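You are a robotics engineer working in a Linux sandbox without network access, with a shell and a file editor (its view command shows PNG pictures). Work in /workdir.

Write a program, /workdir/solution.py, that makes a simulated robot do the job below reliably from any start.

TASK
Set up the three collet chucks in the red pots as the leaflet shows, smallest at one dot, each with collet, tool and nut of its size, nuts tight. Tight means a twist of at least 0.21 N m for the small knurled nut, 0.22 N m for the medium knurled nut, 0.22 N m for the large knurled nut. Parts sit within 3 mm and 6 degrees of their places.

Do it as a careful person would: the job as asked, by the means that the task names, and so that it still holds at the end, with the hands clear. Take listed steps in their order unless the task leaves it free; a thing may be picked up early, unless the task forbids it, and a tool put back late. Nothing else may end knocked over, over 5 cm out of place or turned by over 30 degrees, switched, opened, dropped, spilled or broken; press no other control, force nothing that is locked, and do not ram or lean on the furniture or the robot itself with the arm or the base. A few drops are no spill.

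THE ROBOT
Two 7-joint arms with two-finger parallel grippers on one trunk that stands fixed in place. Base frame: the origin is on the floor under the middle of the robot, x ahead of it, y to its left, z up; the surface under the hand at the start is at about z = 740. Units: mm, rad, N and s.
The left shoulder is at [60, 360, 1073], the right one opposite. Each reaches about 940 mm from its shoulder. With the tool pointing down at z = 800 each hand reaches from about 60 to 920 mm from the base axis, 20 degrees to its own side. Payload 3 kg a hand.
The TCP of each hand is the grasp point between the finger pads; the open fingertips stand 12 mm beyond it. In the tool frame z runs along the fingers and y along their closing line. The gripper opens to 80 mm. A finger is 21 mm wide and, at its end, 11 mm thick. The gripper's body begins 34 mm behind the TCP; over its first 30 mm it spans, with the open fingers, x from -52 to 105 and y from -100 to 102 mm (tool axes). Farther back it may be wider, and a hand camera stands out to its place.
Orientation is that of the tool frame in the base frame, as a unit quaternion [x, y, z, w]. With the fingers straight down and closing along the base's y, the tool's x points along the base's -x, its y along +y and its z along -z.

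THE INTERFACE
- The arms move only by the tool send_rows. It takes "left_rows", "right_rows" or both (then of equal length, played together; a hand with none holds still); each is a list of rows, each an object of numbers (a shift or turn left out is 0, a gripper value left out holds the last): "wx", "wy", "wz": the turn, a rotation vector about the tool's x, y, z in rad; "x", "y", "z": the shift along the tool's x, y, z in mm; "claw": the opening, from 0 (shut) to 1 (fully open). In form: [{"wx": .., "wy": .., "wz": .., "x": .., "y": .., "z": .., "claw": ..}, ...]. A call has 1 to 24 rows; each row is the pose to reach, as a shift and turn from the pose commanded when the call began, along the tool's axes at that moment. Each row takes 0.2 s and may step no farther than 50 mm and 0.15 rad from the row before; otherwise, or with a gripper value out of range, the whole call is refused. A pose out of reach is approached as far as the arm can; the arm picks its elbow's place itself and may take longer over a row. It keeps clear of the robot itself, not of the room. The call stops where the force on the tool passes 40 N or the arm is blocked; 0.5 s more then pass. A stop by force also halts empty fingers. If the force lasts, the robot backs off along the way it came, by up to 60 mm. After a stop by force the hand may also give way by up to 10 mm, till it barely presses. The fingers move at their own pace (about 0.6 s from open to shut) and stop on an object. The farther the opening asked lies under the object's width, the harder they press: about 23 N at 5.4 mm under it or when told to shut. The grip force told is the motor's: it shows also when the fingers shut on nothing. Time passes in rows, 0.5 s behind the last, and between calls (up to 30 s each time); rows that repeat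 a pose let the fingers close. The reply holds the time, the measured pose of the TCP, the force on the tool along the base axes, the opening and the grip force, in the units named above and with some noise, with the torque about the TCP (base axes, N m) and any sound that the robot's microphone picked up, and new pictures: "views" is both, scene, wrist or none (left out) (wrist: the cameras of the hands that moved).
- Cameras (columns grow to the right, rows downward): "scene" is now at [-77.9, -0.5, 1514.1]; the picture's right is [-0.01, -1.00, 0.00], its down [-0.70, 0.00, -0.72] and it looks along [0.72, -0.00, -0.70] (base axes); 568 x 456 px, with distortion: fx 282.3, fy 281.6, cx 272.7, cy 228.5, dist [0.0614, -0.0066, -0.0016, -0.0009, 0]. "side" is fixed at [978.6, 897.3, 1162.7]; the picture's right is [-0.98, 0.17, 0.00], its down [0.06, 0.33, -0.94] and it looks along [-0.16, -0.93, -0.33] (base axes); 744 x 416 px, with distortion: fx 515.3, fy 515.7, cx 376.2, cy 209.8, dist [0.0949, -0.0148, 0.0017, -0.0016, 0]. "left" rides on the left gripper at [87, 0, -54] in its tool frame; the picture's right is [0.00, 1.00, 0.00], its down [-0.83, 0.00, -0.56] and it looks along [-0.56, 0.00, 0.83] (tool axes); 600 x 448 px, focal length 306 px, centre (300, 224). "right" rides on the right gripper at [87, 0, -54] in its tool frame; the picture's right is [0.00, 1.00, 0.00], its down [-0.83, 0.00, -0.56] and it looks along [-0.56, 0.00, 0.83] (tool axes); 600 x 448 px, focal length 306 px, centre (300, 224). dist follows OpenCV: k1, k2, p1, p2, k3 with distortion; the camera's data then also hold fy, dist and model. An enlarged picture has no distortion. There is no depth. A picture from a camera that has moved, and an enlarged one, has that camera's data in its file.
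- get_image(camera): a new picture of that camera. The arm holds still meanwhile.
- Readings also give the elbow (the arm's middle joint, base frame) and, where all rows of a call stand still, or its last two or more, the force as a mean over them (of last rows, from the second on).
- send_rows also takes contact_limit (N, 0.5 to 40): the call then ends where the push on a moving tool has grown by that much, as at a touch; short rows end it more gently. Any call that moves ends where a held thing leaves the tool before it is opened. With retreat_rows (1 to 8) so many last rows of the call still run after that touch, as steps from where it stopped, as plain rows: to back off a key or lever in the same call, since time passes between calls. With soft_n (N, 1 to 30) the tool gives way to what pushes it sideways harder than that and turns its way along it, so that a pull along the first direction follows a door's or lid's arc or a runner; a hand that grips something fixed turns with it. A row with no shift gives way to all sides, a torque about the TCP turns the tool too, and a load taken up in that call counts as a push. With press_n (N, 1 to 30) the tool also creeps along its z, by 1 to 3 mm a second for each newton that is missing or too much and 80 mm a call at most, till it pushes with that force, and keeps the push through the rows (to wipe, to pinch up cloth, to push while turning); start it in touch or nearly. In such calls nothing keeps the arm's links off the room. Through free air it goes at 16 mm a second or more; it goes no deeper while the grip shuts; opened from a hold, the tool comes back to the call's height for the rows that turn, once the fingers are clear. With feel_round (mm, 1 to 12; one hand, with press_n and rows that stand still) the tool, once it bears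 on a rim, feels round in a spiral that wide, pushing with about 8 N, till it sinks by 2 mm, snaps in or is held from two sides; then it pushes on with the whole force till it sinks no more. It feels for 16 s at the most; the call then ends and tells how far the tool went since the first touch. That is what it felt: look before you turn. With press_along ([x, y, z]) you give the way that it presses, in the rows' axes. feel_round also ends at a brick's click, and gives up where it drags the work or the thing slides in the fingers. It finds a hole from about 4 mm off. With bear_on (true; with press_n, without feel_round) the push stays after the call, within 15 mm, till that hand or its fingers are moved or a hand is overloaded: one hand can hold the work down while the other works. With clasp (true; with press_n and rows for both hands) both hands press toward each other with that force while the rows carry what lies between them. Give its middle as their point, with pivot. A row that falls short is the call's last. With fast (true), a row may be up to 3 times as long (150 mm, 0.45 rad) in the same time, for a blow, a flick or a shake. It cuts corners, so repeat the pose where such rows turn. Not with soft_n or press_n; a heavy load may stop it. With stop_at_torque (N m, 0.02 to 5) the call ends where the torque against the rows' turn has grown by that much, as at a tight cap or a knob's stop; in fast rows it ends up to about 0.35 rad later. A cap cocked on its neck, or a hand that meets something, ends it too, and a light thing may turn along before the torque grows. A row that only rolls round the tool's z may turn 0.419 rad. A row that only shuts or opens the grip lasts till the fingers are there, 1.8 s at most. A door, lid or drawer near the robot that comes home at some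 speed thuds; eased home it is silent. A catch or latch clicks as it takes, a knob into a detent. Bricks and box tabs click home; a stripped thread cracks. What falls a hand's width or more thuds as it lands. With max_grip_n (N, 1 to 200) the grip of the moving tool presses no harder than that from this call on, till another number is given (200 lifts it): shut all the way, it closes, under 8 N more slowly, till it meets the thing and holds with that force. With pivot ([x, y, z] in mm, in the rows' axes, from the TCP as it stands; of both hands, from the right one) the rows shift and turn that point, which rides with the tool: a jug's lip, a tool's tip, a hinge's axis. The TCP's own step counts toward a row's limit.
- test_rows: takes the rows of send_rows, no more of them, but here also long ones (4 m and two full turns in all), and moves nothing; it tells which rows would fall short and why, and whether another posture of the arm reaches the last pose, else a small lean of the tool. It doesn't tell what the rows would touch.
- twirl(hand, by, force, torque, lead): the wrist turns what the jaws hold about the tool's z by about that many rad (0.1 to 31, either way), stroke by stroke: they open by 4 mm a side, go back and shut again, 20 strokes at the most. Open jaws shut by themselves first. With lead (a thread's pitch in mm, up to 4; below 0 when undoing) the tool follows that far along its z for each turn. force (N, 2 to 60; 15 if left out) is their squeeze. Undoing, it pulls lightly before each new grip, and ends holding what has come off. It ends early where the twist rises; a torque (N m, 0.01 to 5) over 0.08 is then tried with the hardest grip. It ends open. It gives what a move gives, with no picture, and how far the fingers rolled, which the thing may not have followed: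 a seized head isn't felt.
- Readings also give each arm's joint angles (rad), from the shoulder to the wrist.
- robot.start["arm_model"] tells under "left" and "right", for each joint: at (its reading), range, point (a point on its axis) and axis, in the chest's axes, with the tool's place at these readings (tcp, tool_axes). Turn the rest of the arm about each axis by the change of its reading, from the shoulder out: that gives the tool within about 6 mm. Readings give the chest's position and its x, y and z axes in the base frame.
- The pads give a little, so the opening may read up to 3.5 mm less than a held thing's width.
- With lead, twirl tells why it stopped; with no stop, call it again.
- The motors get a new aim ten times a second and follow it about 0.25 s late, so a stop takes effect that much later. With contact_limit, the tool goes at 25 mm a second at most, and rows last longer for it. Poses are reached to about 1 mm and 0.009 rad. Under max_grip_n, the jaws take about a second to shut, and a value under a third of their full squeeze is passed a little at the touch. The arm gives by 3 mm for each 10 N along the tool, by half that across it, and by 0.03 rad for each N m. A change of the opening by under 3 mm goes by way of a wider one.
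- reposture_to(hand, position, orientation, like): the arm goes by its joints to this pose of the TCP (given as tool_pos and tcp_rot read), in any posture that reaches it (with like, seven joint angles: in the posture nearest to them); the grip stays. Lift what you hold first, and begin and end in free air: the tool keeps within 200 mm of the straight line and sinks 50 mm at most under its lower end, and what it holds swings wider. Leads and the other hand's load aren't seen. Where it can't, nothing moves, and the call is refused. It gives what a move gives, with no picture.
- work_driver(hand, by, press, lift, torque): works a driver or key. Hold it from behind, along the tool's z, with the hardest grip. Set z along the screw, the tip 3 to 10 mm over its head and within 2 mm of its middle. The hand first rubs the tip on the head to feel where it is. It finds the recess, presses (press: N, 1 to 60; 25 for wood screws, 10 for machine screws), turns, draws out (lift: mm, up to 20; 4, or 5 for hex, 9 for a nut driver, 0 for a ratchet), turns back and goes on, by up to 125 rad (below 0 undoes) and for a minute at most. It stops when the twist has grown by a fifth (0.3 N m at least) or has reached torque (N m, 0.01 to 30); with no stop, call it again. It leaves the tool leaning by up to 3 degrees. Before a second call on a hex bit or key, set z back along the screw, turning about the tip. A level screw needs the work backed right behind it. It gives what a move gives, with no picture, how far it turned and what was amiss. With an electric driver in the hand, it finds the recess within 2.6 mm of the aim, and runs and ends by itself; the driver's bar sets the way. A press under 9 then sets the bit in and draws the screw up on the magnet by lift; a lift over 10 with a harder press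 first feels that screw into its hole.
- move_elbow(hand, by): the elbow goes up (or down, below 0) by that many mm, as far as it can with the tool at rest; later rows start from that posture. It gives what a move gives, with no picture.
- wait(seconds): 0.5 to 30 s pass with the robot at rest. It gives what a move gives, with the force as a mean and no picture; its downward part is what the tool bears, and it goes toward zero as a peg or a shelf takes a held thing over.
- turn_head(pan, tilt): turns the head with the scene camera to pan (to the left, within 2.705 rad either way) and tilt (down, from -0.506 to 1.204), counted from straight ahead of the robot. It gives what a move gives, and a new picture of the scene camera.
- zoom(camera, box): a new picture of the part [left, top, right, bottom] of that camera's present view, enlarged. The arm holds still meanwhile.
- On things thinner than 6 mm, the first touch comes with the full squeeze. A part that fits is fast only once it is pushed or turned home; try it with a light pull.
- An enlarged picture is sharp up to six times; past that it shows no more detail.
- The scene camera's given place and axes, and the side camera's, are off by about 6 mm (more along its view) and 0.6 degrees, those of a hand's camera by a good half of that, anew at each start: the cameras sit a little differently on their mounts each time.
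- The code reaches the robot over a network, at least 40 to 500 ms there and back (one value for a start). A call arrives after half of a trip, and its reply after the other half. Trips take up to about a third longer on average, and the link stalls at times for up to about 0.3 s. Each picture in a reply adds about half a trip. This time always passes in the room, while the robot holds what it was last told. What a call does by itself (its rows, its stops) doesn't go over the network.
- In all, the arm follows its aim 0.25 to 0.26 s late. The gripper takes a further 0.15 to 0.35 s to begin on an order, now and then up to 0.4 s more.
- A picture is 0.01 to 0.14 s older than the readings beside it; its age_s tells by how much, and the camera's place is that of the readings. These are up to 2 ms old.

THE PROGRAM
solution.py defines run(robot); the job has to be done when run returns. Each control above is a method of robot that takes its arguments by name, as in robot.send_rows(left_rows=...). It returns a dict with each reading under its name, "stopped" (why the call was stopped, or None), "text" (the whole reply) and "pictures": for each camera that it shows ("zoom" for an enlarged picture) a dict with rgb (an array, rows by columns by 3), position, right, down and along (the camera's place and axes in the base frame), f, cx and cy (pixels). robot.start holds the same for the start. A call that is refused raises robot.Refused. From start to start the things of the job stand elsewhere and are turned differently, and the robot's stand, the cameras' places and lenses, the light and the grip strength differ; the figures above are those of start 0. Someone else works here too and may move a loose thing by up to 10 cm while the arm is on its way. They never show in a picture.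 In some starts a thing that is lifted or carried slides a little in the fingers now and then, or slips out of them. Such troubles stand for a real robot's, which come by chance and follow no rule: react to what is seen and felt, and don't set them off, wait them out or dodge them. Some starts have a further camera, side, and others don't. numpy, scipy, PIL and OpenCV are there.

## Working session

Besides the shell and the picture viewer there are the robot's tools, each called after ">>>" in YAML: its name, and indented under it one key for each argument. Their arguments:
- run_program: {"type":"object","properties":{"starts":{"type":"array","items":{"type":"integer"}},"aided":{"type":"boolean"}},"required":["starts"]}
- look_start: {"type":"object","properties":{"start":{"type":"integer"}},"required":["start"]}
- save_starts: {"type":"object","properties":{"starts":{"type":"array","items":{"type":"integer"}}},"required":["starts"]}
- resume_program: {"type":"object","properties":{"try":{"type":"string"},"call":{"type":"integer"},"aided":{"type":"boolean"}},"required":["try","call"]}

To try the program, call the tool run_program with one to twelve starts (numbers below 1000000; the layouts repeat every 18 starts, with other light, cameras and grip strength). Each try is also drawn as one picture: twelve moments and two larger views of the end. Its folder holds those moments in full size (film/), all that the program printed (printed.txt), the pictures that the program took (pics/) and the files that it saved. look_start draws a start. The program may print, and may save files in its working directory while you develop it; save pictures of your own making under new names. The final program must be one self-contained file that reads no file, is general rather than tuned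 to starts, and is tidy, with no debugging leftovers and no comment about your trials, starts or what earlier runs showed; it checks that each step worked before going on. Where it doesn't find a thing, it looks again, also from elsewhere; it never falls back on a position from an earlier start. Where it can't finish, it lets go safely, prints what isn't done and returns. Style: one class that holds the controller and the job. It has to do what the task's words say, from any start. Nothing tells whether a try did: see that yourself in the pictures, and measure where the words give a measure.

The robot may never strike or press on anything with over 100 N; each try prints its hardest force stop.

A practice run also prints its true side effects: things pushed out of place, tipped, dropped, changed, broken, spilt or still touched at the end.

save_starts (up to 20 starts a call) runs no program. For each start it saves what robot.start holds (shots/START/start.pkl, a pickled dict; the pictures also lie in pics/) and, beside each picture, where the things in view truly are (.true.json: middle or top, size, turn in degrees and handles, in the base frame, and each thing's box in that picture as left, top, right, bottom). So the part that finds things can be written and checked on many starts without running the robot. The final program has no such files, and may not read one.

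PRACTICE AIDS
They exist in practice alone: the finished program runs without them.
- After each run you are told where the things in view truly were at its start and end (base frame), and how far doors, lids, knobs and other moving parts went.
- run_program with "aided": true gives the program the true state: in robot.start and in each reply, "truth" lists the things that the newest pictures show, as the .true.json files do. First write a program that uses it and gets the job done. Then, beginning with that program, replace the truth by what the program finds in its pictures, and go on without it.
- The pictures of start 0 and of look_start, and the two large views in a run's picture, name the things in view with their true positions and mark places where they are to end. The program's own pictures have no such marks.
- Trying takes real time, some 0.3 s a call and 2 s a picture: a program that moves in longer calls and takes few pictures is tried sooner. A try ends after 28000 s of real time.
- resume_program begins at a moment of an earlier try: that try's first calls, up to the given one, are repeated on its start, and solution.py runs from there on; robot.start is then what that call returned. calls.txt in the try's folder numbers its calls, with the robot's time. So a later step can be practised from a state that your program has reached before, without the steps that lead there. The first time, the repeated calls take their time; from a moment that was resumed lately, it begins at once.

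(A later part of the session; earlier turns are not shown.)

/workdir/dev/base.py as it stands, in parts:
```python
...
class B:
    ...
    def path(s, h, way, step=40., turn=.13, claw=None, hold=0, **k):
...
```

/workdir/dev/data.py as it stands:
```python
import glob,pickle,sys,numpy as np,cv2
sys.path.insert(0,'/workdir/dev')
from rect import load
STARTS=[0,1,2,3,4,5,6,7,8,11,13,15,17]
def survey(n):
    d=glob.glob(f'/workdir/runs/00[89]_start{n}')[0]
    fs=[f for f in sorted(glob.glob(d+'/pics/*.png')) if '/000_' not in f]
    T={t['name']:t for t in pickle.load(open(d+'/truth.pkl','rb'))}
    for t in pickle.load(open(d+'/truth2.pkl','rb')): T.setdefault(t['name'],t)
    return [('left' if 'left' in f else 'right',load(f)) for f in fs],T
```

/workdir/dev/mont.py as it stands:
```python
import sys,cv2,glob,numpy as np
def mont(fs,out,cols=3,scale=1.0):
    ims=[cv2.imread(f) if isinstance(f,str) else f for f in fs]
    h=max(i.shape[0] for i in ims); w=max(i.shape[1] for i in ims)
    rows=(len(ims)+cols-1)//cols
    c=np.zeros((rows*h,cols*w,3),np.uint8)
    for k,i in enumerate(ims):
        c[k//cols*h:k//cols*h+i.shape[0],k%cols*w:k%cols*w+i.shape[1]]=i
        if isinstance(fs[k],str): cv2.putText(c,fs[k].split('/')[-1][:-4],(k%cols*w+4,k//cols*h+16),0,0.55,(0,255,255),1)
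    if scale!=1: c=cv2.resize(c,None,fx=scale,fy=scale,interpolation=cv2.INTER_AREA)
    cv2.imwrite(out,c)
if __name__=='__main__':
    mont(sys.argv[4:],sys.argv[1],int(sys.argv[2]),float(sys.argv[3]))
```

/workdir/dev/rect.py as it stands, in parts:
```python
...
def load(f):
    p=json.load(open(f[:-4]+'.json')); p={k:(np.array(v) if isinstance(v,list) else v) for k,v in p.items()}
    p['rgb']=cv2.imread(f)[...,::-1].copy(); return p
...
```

View /workdir/tmp/m.png

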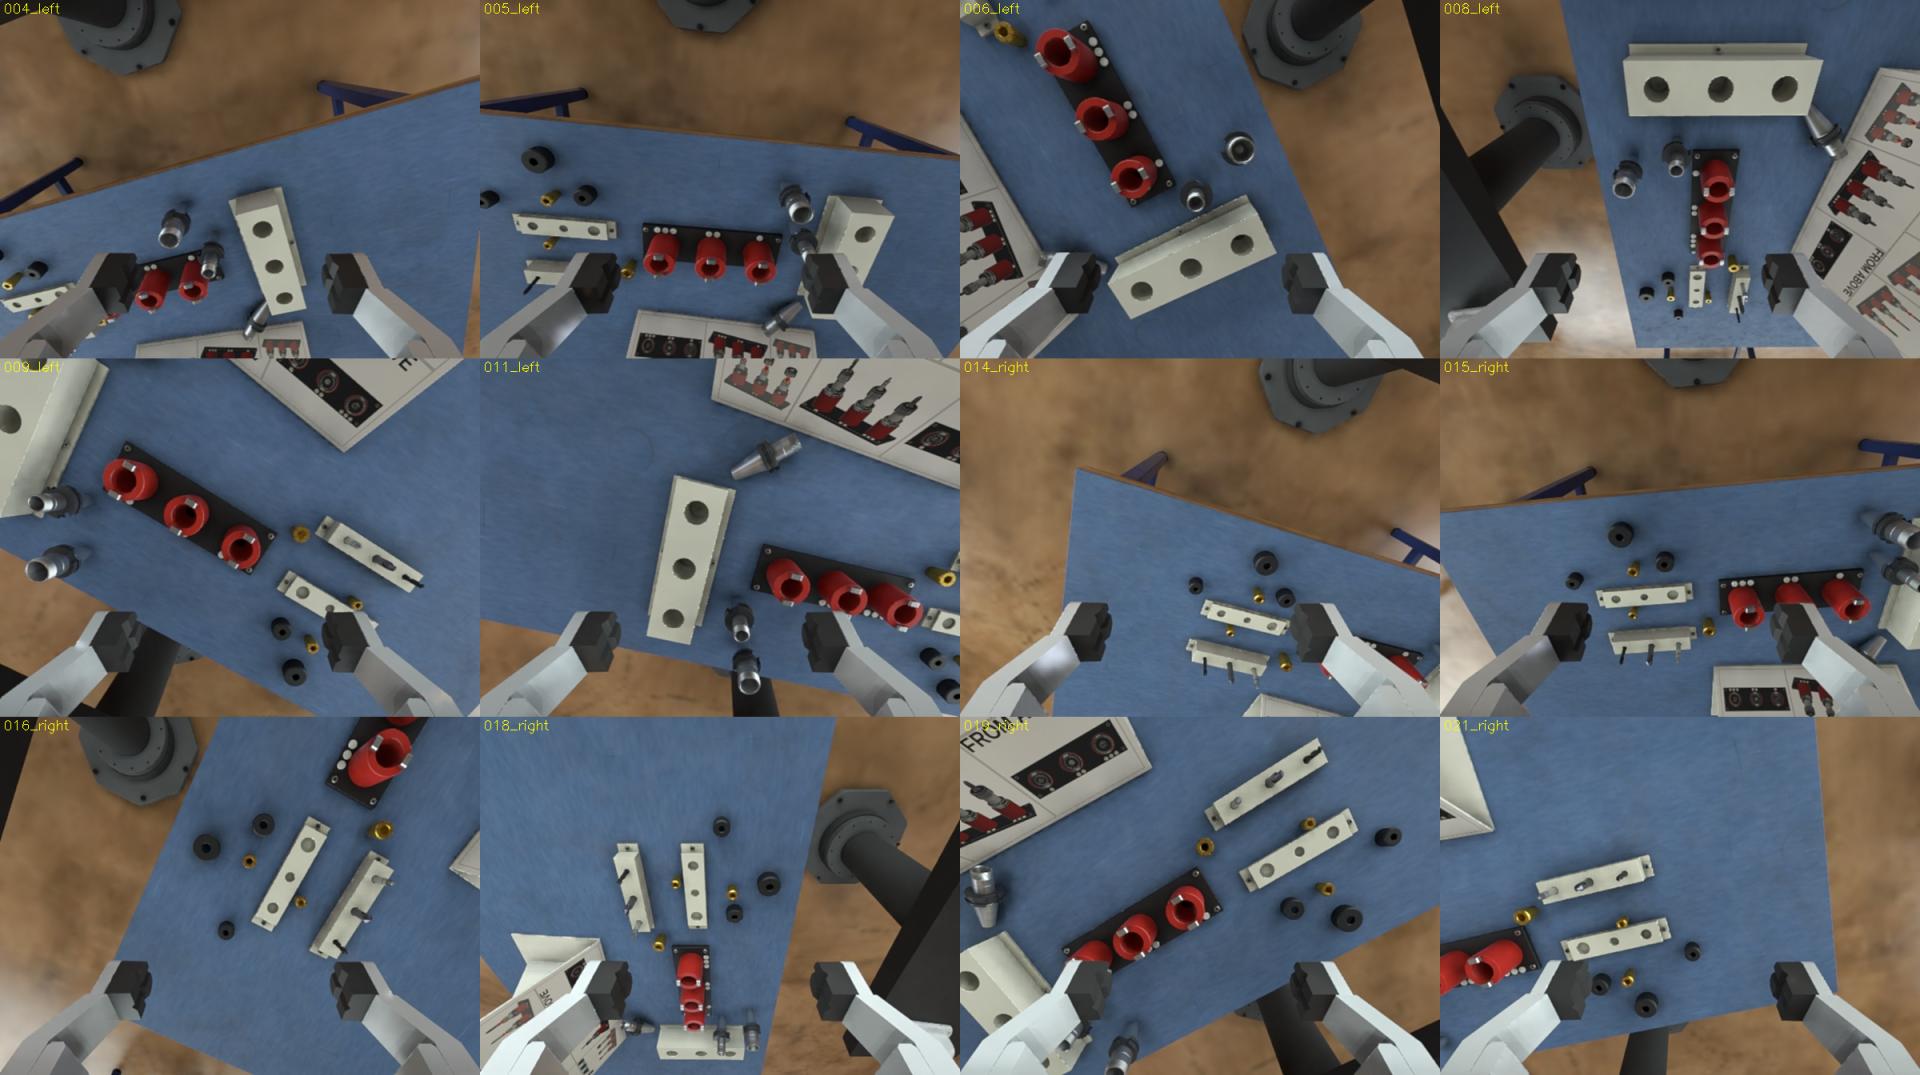

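>>> run_program:
  starts: [9,10,12,14,16]
  aided: true

```text
start 9: the program ran to its end; ended at 46 s after 16 calls; force stops 0; side effects: none; picture: runs/010_start9/film.png
truly, at the start (base frame, mm): small collet chuck middle [580.0, 476.0, 791.0], turned 127.0 degrees; small gold collet middle [514.0, -182.0, 754.0], turned -147.0 degrees; black twist drill middle [660.0, -236.0, 778.0], turned -90.0 degrees; medium collet chuck middle [706.0, 444.0, 791.0], turned 26.0 degrees; medium gold collet middle [601.0, -265.0, 756.0], turned -164.0 degrees; silver edge finder middle [660.0, -124.0, 780.0], turned -50.0 degrees; large collet chuck middle [469.0, 449.0, 791.0], turned -92.0 degrees; large gold collet middle [495.0, -114.0, 757.0], turned 148.0 degrees; grey spot drill middle [660.0, -180.0, 781.0], turned -10.0 degrees; small knurled nut middle [404.0, -310.0, 751.0], turned -168.0 degrees; medium knurled nut middle [393.0, 58.0, 751.0], turned 92.0 degrees; large knurled nut middle [408.0, -207.0, 751.0], turned 34.0 degrees; leaflet middle [911.0, 46.0, 873.0], turned -79.0 degrees
truly, at the end (base frame, mm): small collet chuck middle [580.0, 476.0, 791.0], turned 127.0 degrees; small gold collet middle [514.0, -182.0, 754.0], turned -147.0 degrees; black twist drill middle [660.0, -236.0, 778.0], turned -90.0 degrees; medium collet chuck middle [706.0, 444.0, 791.0], turned 26.0 degrees; medium gold collet middle [601.0, -265.0, 756.0], turned -164.0 degrees; silver edge finder middle [660.0, -124.0, 780.0], turned -50.0 degrees; large collet chuck middle [469.0, 449.0, 791.0], turned -92.0 degrees; large gold collet middle [495.0, -114.0, 757.0], turned 148.0 degrees; grey spot drill middle [660.0, -180.0, 781.0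], turned -10.0 degrees; small knurled nut middle [404.0, -310.0, 751.0], turned -168.0 degrees; medium knurled nut middle [393.0, 58.0, 751.0], turned 92.0 degrees; large knurled nut middle [408.0, -207.0, 751.0], turned 34.0 degrees
51.921082973480225

start 10: the program ran to its end; ended at 48 s after 16 calls; force stops 0; side effects: none; picture: runs/010_start10/film.png
truly, at the start (base frame, mm): small collet chuck middle [665.0, 245.0, 791.0], turned -51.0 degrees; small gold collet middle [600.0, -180.0, 759.0], turned -90.0 degrees; black twist drill middle [710.0, -236.0, 778.0], turned -90.0 degrees; medium collet chuck middle [722.0, 106.0, 791.0], turned 53.0 degrees; medium gold collet middle [569.0, -241.0, 756.0], turned -18.0 degrees; silver edge finder middle [710.0, -124.0, 780.0], turned -50.0 degrees; large collet chuck middle [519.0, 242.0, 791.0], turned -124.0 degrees; large gold collet middle [535.0, -74.0, 757.0], turned 174.0 degrees; grey spot drill middle [710.0, -180.0, 781.0], turned -10.0 degrees; small knurled nut middle [507.0, -245.0, 751.0], turned 172.0 degrees; medium knurled nut middle [448.0, 24.0, 751.0], turned 92.0 degrees; large knurled nut middle [453.0, -133.0, 751.0], turned -5.0 degrees
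truly, at the end (base frame, mm): small collet chuck middle [665.0, 245.0, 791.0], turned -51.0 degrees; small gold collet middle [600.0, -180.0, 759.0], turned -90.0 degrees; black twist drill middle [710.0, -236.0, 778.0], turned -90.0 degrees; medium collet chuck middle [722.0, 106.0, 791.0], turned 53.0 degrees; medium gold collet middle [569.0, -241.0, 756.0], turned -18.0 degrees; silver edge finder middle [710.0, -124.0, 780.0], turned -50.0 degrees; large collet chuck middle [519.0, 242.0, 791.0], turned -124.0 degrees; large gold collet middle [535.0, -74.0, 757.0], turned 174.0 degrees; grey spot drill middle [710.0, -180.0, 781.0], turned -10.0 degrees; small knurled nut middle [507.0, -245.0, 751.0], turned 172.0 degrees; medium knurled nut middle [448.0, 24.0, 751.0], turned 92.0 degrees; large knurled nut middle [453.0, -133.0, 751.0], turned -5.0 degrees
54.615102767944336

start 12: the program ran to its end; ended at 49 s after 16 calls; force stops 0; side effects: none; picture: runs/010_start12/film.png
truly, at the start (base frame, mm): small collet chuck middle [655.0, 103.0, 791.0], turned -128.0 degrees; small gold collet middle [468.0, -131.0, 754.0], turned -103.0 degrees; black twist drill middle [660.0, -236.0, 778.0], turned -90.0 degrees; medium collet chuck middle [720.0, 228.0, 791.0], turned 29.0 degrees; medium gold collet middle [600.0, -390.0, 756.0], turned 16.0 degrees; silver edge finder middle [660.0, -124.0, 780.0], turned -50.0 degrees; large collet chuck middle [440.0, 89.0, 791.0], turned -134.0 degrees; large gold collet middle [654.0, -19.0, 757.0], turned -129.0 degrees; grey spot drill middle [660.0, -180.0, 781.0], turned -10.0 degrees; small knurled nut middle [484.0, -293.0, 751.0], turned -136.0 degrees; medium knurled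 nut middle [495.0, -57.0, 751.0], turned -16.0 degrees; large knurled nut middle [402.0, -83.0, 751.0], turned -88.0 degrees
truly, at the end (base frame, mm): small collet chuck middle [655.0, 103.0, 791.0], turned -128.0 degrees; small gold collet middle [468.0, -131.0, 754.0], turned -103.0 degrees; black twist drill middle [660.0, -236.0, 778.0], turned -90.0 degrees; medium collet chuck middle [720.0, 228.0, 791.0], turned 29.0 degrees; medium gold collet middle [600.0, -390.0, 756.0], turned 16.0 degrees; silver edge finder middle [660.0, -124.0, 780.0], turned -50.0 degrees; large collet chuck middle [440.0, 89.0, 791.0], turned -134.0 degrees; large gold collet middle [654.0, -19.0, 757.0], turned -129.0 degrees; grey spot drill middle [660.0, -180.0, 781.0], turned -10.0 degrees; small knurled nut middle [484.0, -293.0, 751.0], turned -136.0 degrees; medium knurled nut middle [495.0, -57.0, 751.0], turned -16.0 degrees; large knurled nut middle [402.0, -83.0, 751.0], turned -88.0 degrees
49.17918014526367

start 14: the program ran to its end; ended at 54 s after 16 calls; force stops 0; side effects: none; picture: runs/010_start14/film.png
truly, at the start (base frame, mm): small collet chuck middle [627.0, 83.0, 791.0], turned -65.0 degrees; small gold collet middle [581.0, -311.0, 754.0], turned 78.0 degrees; black twist drill middle [660.0, -386.0, 778.0], turned -90.0 degrees; medium collet chuck middle [691.0, 9.0, 791.0], turned 16.0 degrees; medium gold collet middle [484.0, -373.0, 756.0], turned -67.0 degrees; silver edge finder middle [660.0, -274.0, 780.0], turned -50.0 degrees; large collet chuck middle [450.0, 20.0, 791.0], turned -91.0 degrees; large gold collet middle [678.0, -175.0, 757.0], turned 91.0 degrees; grey spot drill middle [660.0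, -330.0, 781.0], turned -10.0 degrees; small knurled nut middle [395.0, -473.0, 751.0], turned -17.0 degrees; medium knurled nut middle [391.0, -104.0, 751.0], turned -153.0 degrees; large knurled nut middle [391.0, -317.0, 751.0], turned 49.0 degrees; leaflet middle [883.0, 37.0, 873.0], turned -94.0 degrees
truly, at the end (base frame, mm): small collet chuck middle [627.0, 83.0, 791.0], turned -65.0 degrees; small gold collet middle [581.0, -311.0, 754.0], turned 78.0 degrees; black twist drill middle [660.0, -386.0, 778.0], turned -90.0 degrees; medium collet chuck middle [691.0, 9.0, 791.0], turned 16.0 degrees; medium gold collet middle [484.0, -373.0, 756.0], turned -67.0 degrees; silver edge finder middle [660.0, -274.0, 780.0], turned -50.0 degrees; large collet chuck middle [450.0, 20.0, 791.0], turned -91.0 degrees; large gold collet middle [678.0, -175.0, 757.0], turned 91.0 degrees; grey spot drill middle [660.0, -330.0, 781.0], turned -10.0 degrees; small knurled nut middle [395.0, -473.0, 751.0], turned -17.0 degrees; medium knurled nut middle [391.0, -104.0, 751.0], turned -153.0 degrees; large knurled nut middle [391.0, -317.0, 751.0], turned 49.0 degrees
57.57784962654114

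start 16: the program ran to its end; ended at 46 s after 16 calls; force stops 0; side effects: none; picture: runs/010_start16/film.png
truly, at the start (base frame, mm): small collet chuck middle [577.0, 442.0, 791.0], turned -27.0 degrees; small gold collet middle [565.0, -241.0, 754.0], turned 29.0 degrees; black twist drill middle [710.0, -286.0, 778.0], turned -90.0 degrees; medium collet chuck middle [723.0, 388.0, 791.0], turned -89.0 degrees; medium gold collet middle [665.0, -297.0, 756.0], turned 123.0 degrees; silver edge finder middle [710.0, -174.0, 780.0], turned -50.0 degrees; large collet chuck middle [445.0, 239.0, 791.0], turned 3.0 degrees; large gold collet middle [542.0, -89.0, 757.0], turned 69.0 degrees; grey spot drill middle [710.0, -230.0, 781.0], turned -10.0 degrees; small knurled nut middle [512.0, -301.0, 751.0], turned -98.0 degrees; medium knurled nut middle [457.0, -130.0, 751.0], turned -17.0 degrees; large knurled nut middle [474.0, -218.0, 751.0], turned -134.0 degrees
truly, at the end (base frame, mm): small collet chuck middle [577.0, 442.0, 791.0], turned -27.0 degrees; small gold collet middle [565.0, -241.0, 754.0], turned 29.0 degrees; black twist drill middle [710.0, -286.0, 778.0], turned -90.0 degrees; medium collet chuck middle [723.0, 388.0, 791.0], turned -89.0 degrees; medium gold collet middle [665.0, -297.0, 756.0], turned 123.0 degrees; silver edge finder middle [710.0, -174.0, 780.0], turned -50.0 degrees; large collet chuck middle [445.0, 239.0, 791.0], turned 3.0 degrees; large gold collet middle [542.0, -89.0, 757.0], turned 69.0 degrees; grey spot drill middle [710.0, -230.0, 781.0], turned -10.0 degrees; small knurled nut middle [512.0, -301.0, 751.0], turned -98.0 degrees; medium knurled nut middle [457.0,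 -130.0, 751.0], turned -17.0 degrees; large knurled nut middle [474.0, -218.0, 751.0], turned -134.0 degrees
51.976412296295166
```

```bash
cd /workdir; sed -i "s/^STARTS=.*/STARTS=list(range(18))/; s#glob.glob(f'/workdir/runs/00\[89\]_start{n}')\[0\]#(glob.glob(f'/workdir/runs/00[89]_start{n}')+glob.glob(f'/workdir/runs/010_start{n}'))[0]#" dev/data.py; cat dev/data.py; ls runs/004_start2/pics | grep png; python3 -c "
import pickle,numpy as np
s=pickle.load(open('shots/2/start.pkl','rb'))
print(s.keys())
m=s['arm_model']
import pprint; pprint.pprint(m,width=200)
"; python3 dev/mont.py tmp/m.png 4 0.8 $(ls runs/004_start2/pics/*zoom*.png | head -12)
```

```text
import glob,pickle,sys,numpy as np,cv2
sys.path.insert(0,'/workdir/dev')
from rect import load
STARTS=list(range(18))
def survey(n):
    d=(glob.glob(f'/workdir/runs/00[89]_start{n}')+glob.glob(f'/workdir/runs/010_start{n}'))[0]
    fs=[f for f in sorted(glob.glob(d+'/pics/*.png')) if '/000_' not in f]
    T={t['name']:t for t in pickle.load(open(d+'/truth.pkl','rb'))}
    for t in pickle.load(open(d+'/truth2.pkl','rb')): T.setdefault(t['name'],t)
    return [('left' if 'left' in f else 'right',load(f)) for f in fs],T
000_left.png
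000_right.png
000_scene.png
000_side.png
002_zoom.png
004_zoom.png
006_zoom.png
009_zoom.png
011_zoom.png
015_zoom.png
017_zoom.png
019_zoom.png
022_zoom.png
024_zoom.png
026_zoom.png
029_zoom.png
031_zoom.png
dict_keys(['stopped', 'text', 'time_s', 'left_tool_pos', 'left_tcp_rot', 'left_contact_force', 'left_moment', 'left_finger_gap', 'left_grip_force', 'left_joint angles', 'left_elbow', 'right_tool_pos', 'right_tcp_rot', 'right_contact_force', 'right_moment', 'right_finger_gap', 'right_grip_force', 'right_joint angles', 'right_elbow', 'chest position', 'chest axes', 'head pan, tilt', 'pictures', 'arm_model'])
{'left': {'at': [0.15272, 0.09634, 0.09669, 1.92388, -0.0103, 1.1219, 0.25325],
          'axis': [[0.0, 0.0, -1.0], [0.1521, 0.9884, 0.0], [-0.095, 0.0146, -0.9954], [0.2463, 0.9692, -0.0093], [-0.8722, 0.2258, 0.434], [0.2506, 0.9681, 0.0], [0.0, 0.0, 1.0]],
          'point': [[60.0, 360.0, 0.0], [60.0, 360.0, 0.0], [90.0, 355.4, 314.5], [169.6, 335.1, 306.6], [539.4, 240.2, 214.3], [539.4, 240.2, 214.3], [624.6, 218.2, 107.3]],
          'range': [[-2.86234, 2.86234], [-1.72788, 1.72788], [-2.86234, 2.86234], [0.10472, 3.03687], [-2.86234, 2.86234], [-0.57596, 3.12414], [-3.64774, 2.07694]],
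          'slides': [False, False, False, False, False, False, False],
          'tcp': [624.6, 218.2, 7.3],
          'tool_axes': [[-1.0, 0.0, 0.0], [0.0, 1.0, 0.0], [0.0, 0.0, -1.0]]},
 'right': {'at': [0.01588, -0.26948, -0.01047, 2.30349, -0.00314, 1.10741, 0.00733],
           'axis': [[0.0, 0.0, 1.0], [-0.0159, 0.9999, 0.0], [-0.2661, -0.0042, 0.9639], [-0.0059, 1.0, 0.0028], [0.8945, 0.0065, -0.447], [-0.0073, 1.0, 0.0], [0.0001, 0.0, -1.0]],
           'point': [[60.0, -360.0, 0.0], [60.0, -360.0, 0.0], [-24.1, -361.3, 304.6], [55.4, -360.9, 326.6], [435.8, -358.4, 228.7], [435.8, -358.4, 228.7], [523.8, -357.8, 121.7]],
           'range': [[-2.86234, 2.86234], [-1.72788, 1.72788], [-2.86234, 2.86234], [0.10472, 3.03687], [-2.86234, 2.86234], [-0.57596, 3.12414], [-3.64774, 2.07694]],
           'slides': [False, False, False, False, False, False, False],
           'tcp': [523.8, -357.8, 21.7],
           'tool_axes': [[-1.0, 0.0001, -0.0001], [0.0001, 1.0, 0.0], [0.0001, 0.0, -1.0]]}}
```

View /workdir/tmp/m.png

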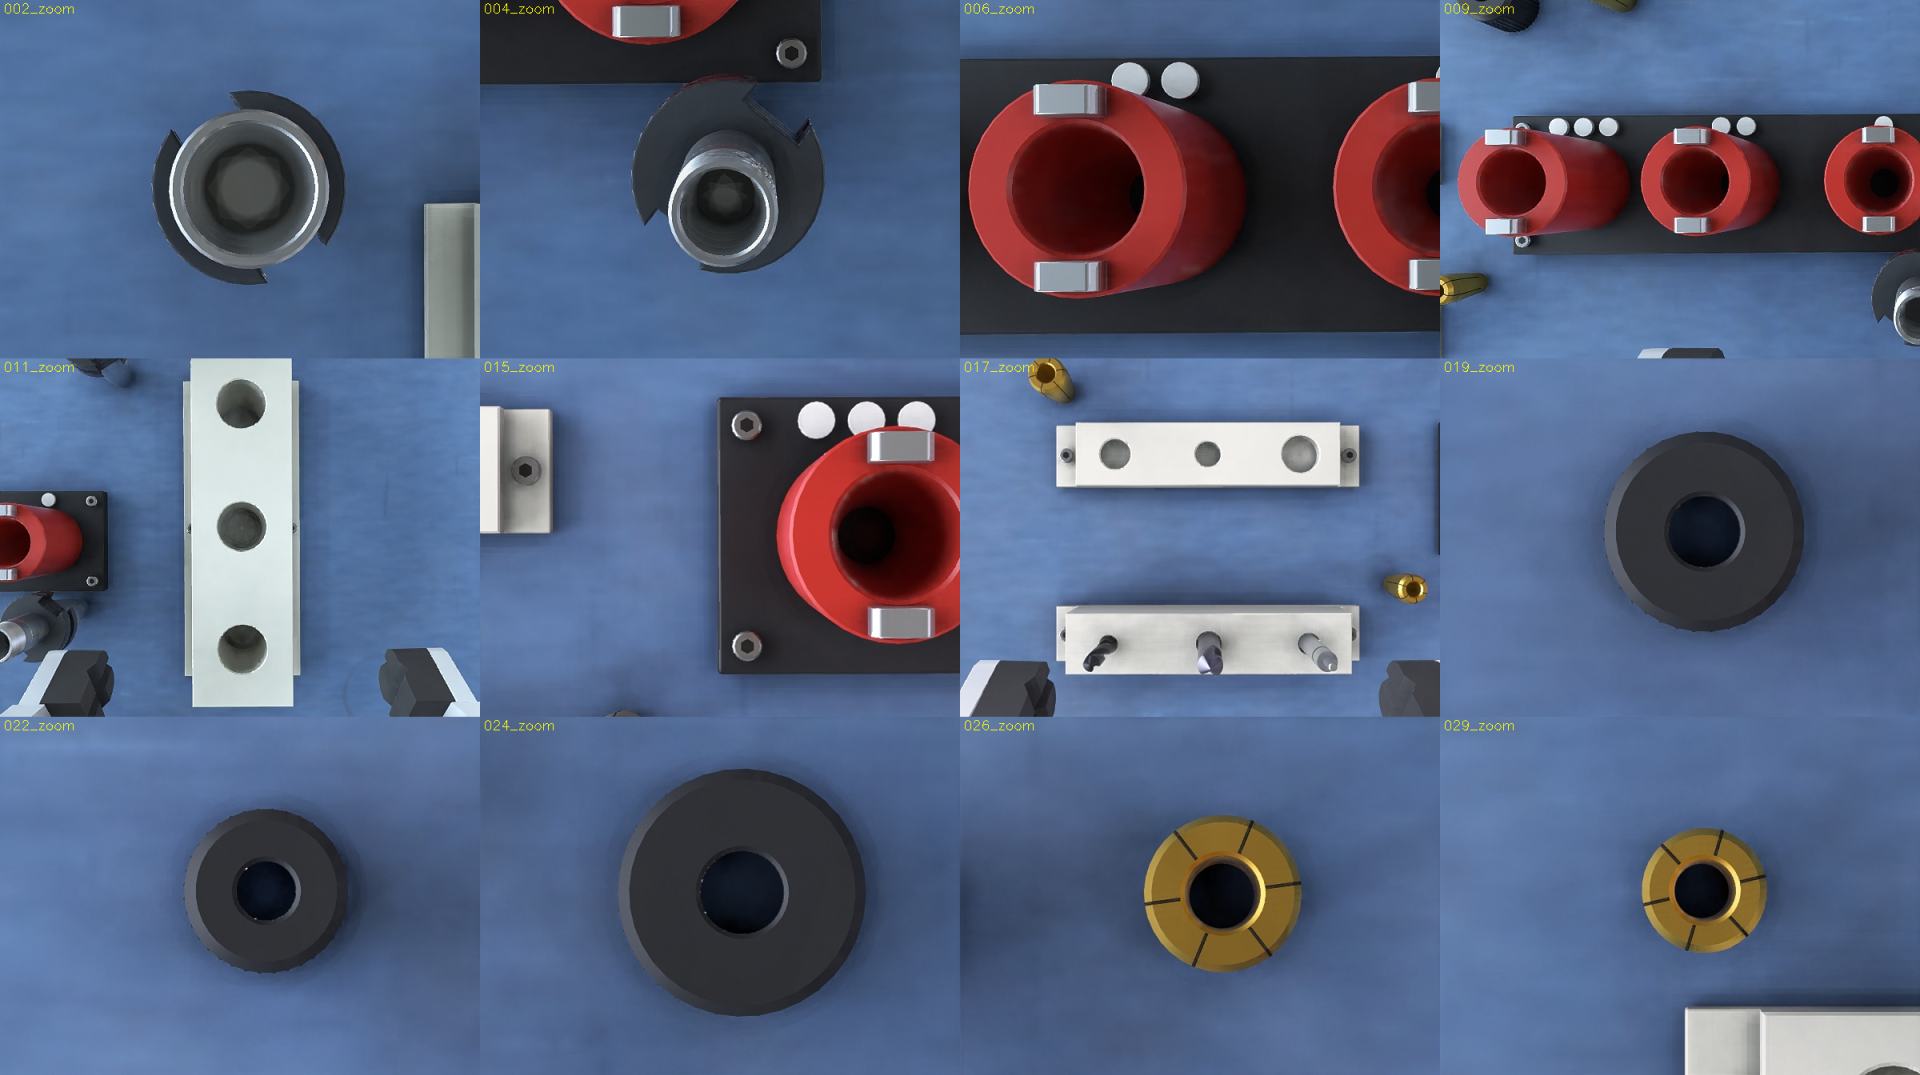

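```bash
mkdir -p /workdir/src && cd /workdir && cat runs/004_start2/pics/002_zoom.json; echo; cat runs/009_start13/pics/005_left.json; echo; python3 - <<'E'
import sys; sys.path.insert(0,'dev')
from data import *
import json
for n in STARTS:
    V,T=survey(n)
    L=T.get('leaflet')
    if L is None:
        for f in glob.glob(f'shots/{n}/pics/*.true.json')+glob.glob(f'shots/{n}/*.true.json'):
            j=json.load(open(f)); j=j if isinstance(j,list) else j.get('things',j)
            for t in j:
                if t['name']=='leaflet': L=t
    print(n,len(T),L and (L['centre'],L['size'],L['yaw']), T['grey spot drill']['centre'])
E
ls runs/00[567]_start2/pics | grep png | tr '\n' ' '
```

```text
{"position": [479.4, 98.3, 1038.4], "right": [0.0011, 1.0, -0.0007], "down": [1.0, -0.0011, 0.0039], "along": [0.0039, -0.0007, -1.0], "f": 1231.6, "cx": 310.1, "cy": 230.0, "age_s": 0.037}
{"position": [348.9, 80.4, 1128.0], "right": [-0.096, 0.9954, 0.0006], "down": [0.9021, 0.0868, 0.4227], "along": [0.4207, 0.0411, -0.9063], "f": 305.8, "cx": 300.0, "cy": 224.0, "age_s": 0.077}
0 13 ([368.0, -147.0, 873.0], [420.0, 193.0, 265.0], 96.0) [640.0, 230.0, 781.0]
1 12 None [760.0, -230.0, 781.0]
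2 12 None [710.0, -330.0, 781.0]
3 13 ([984.0, 31.0, 873.0], [420.0, 193.0, 265.0], -94.0) [710.0, -280.0, 781.0]
4 13 ([815.0, -53.0, 873.0], [420.0, 193.0, 265.0], -89.0) [660.0, -330.0, 781.0]
5 13 ([895.0, -2.0, 873.0], [420.0, 193.0, 265.0], -91.0) [710.0, -230.0, 781.0]
6 13 ([842.0, 44.0, 873.0], [420.0, 193.0, 265.0], -101.0) [660.0, -280.0, 781.0]
7 12 None [710.0, -280.0, 781.0]
8 13 ([874.0, 67.0, 873.0], [420.0, 193.0, 265.0], -101.0) [660.0, -130.0, 781.0]
9 13 ([911.0, 46.0, 873.0], [420.0, 193.0, 265.0], -79.0) [660.0, -180.0, 781.0]
10 12 None [710.0, -180.0, 781.0]
11 13 ([795.0, -12.0, 873.0], [420.0, 193.0, 265.0], -84.0) [610.0, -230.0, 781.0]
12 12 None [660.0, -180.0, 781.0]
13 12 None [760.0, -180.0, 781.0]
14 13 ([883.0, 37.0, 873.0], [420.0, 193.0, 265.0], -94.0) [660.0, -330.0, 781.0]
15 12 None [710.0, -130.0, 781.0]
16 12 None [710.0, -230.0, 781.0]
17 13 ([773.0, -42.0, 873.0], [420.0, 193.0, 265.0], -79.0) [610.0, -230.0, 781.0]
000_left.png 000_right.png 000_scene.png 000_side.png 009_left.png 011_zoom.png 015_side.png 018_side.png 019_zoom.png 022_side.png 031_left.png 032_zoom.png 037_side.png 039_side.png 040_zoom.png 044_side.png 054_right.png 056_zoom.png 060_side.png 063_side.png 064_zoom.png 067_side.png 076_right.png 077_zoom.png 082_side.png 084_side.png 085_zoom.png 089_side.png 097_right.png 099_zoom.png 103_side.png 106_side.png 107_zoom.png 110_side.png 118_right.png 120_zoom.png 124_side.png 126_side.png 127_zoom.png 131_side.png 045_side.png 055_right.png 057_zoom.png 061_side.png 064_side.png 065_zoom.png 068_side.png 077_right.png 078_zoom.png 083_side.png 085_side.png 086_zoom.png 090_side.png 098_right.png 100_zoom.png 104_side.png 107_side.png 108_zoom.png 111_side.png 119_right.png 121_zoom.png 125_side.png 127_side.png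 128_zoom.png 132_side.png 140_right.png 142_zoom.png 146_side.png 148_side.png 149_zoom.png 153_side.png 161_right.png 162_zoom.png 166_side.png 169_side.png 170_zoom.png 173_side.png 046_side.png 070_side.png 079_right.png 081_zoom.png 085_side.png 088_side.png 089_zoom.png 092_side.png 101_right.png 102_zoom.png 107_side.png 109_side.png 110_zoom.png 114_side.png 122_right.png 124_zoom.png 128_side.png 131_side.png 132_zoom.png 135_side.png 143_right.png 144_zoom.png 149_side.png 151_side.png 152_zoom.png 156_side.png 164_right.png 165_zoom.png 169_side.png 172_side.png 173_zoom.png 176_side.png 182_side.png 183_zoom.png 186_side.png 187_zoom.png 195_right.png 196_zoom.png 201_side.png 203_side.png 204_zoom.png 207_side.png 213_side.png 214_zoom.png 217_side.png 218_zoom.png 
```

```bash
cd /workdir; python3 dev/mont.py tmp/m.png 4 0.7 $(ls runs/007_start2/pics/*zoom*.png | tail -16)
```

```text
(no output)
```

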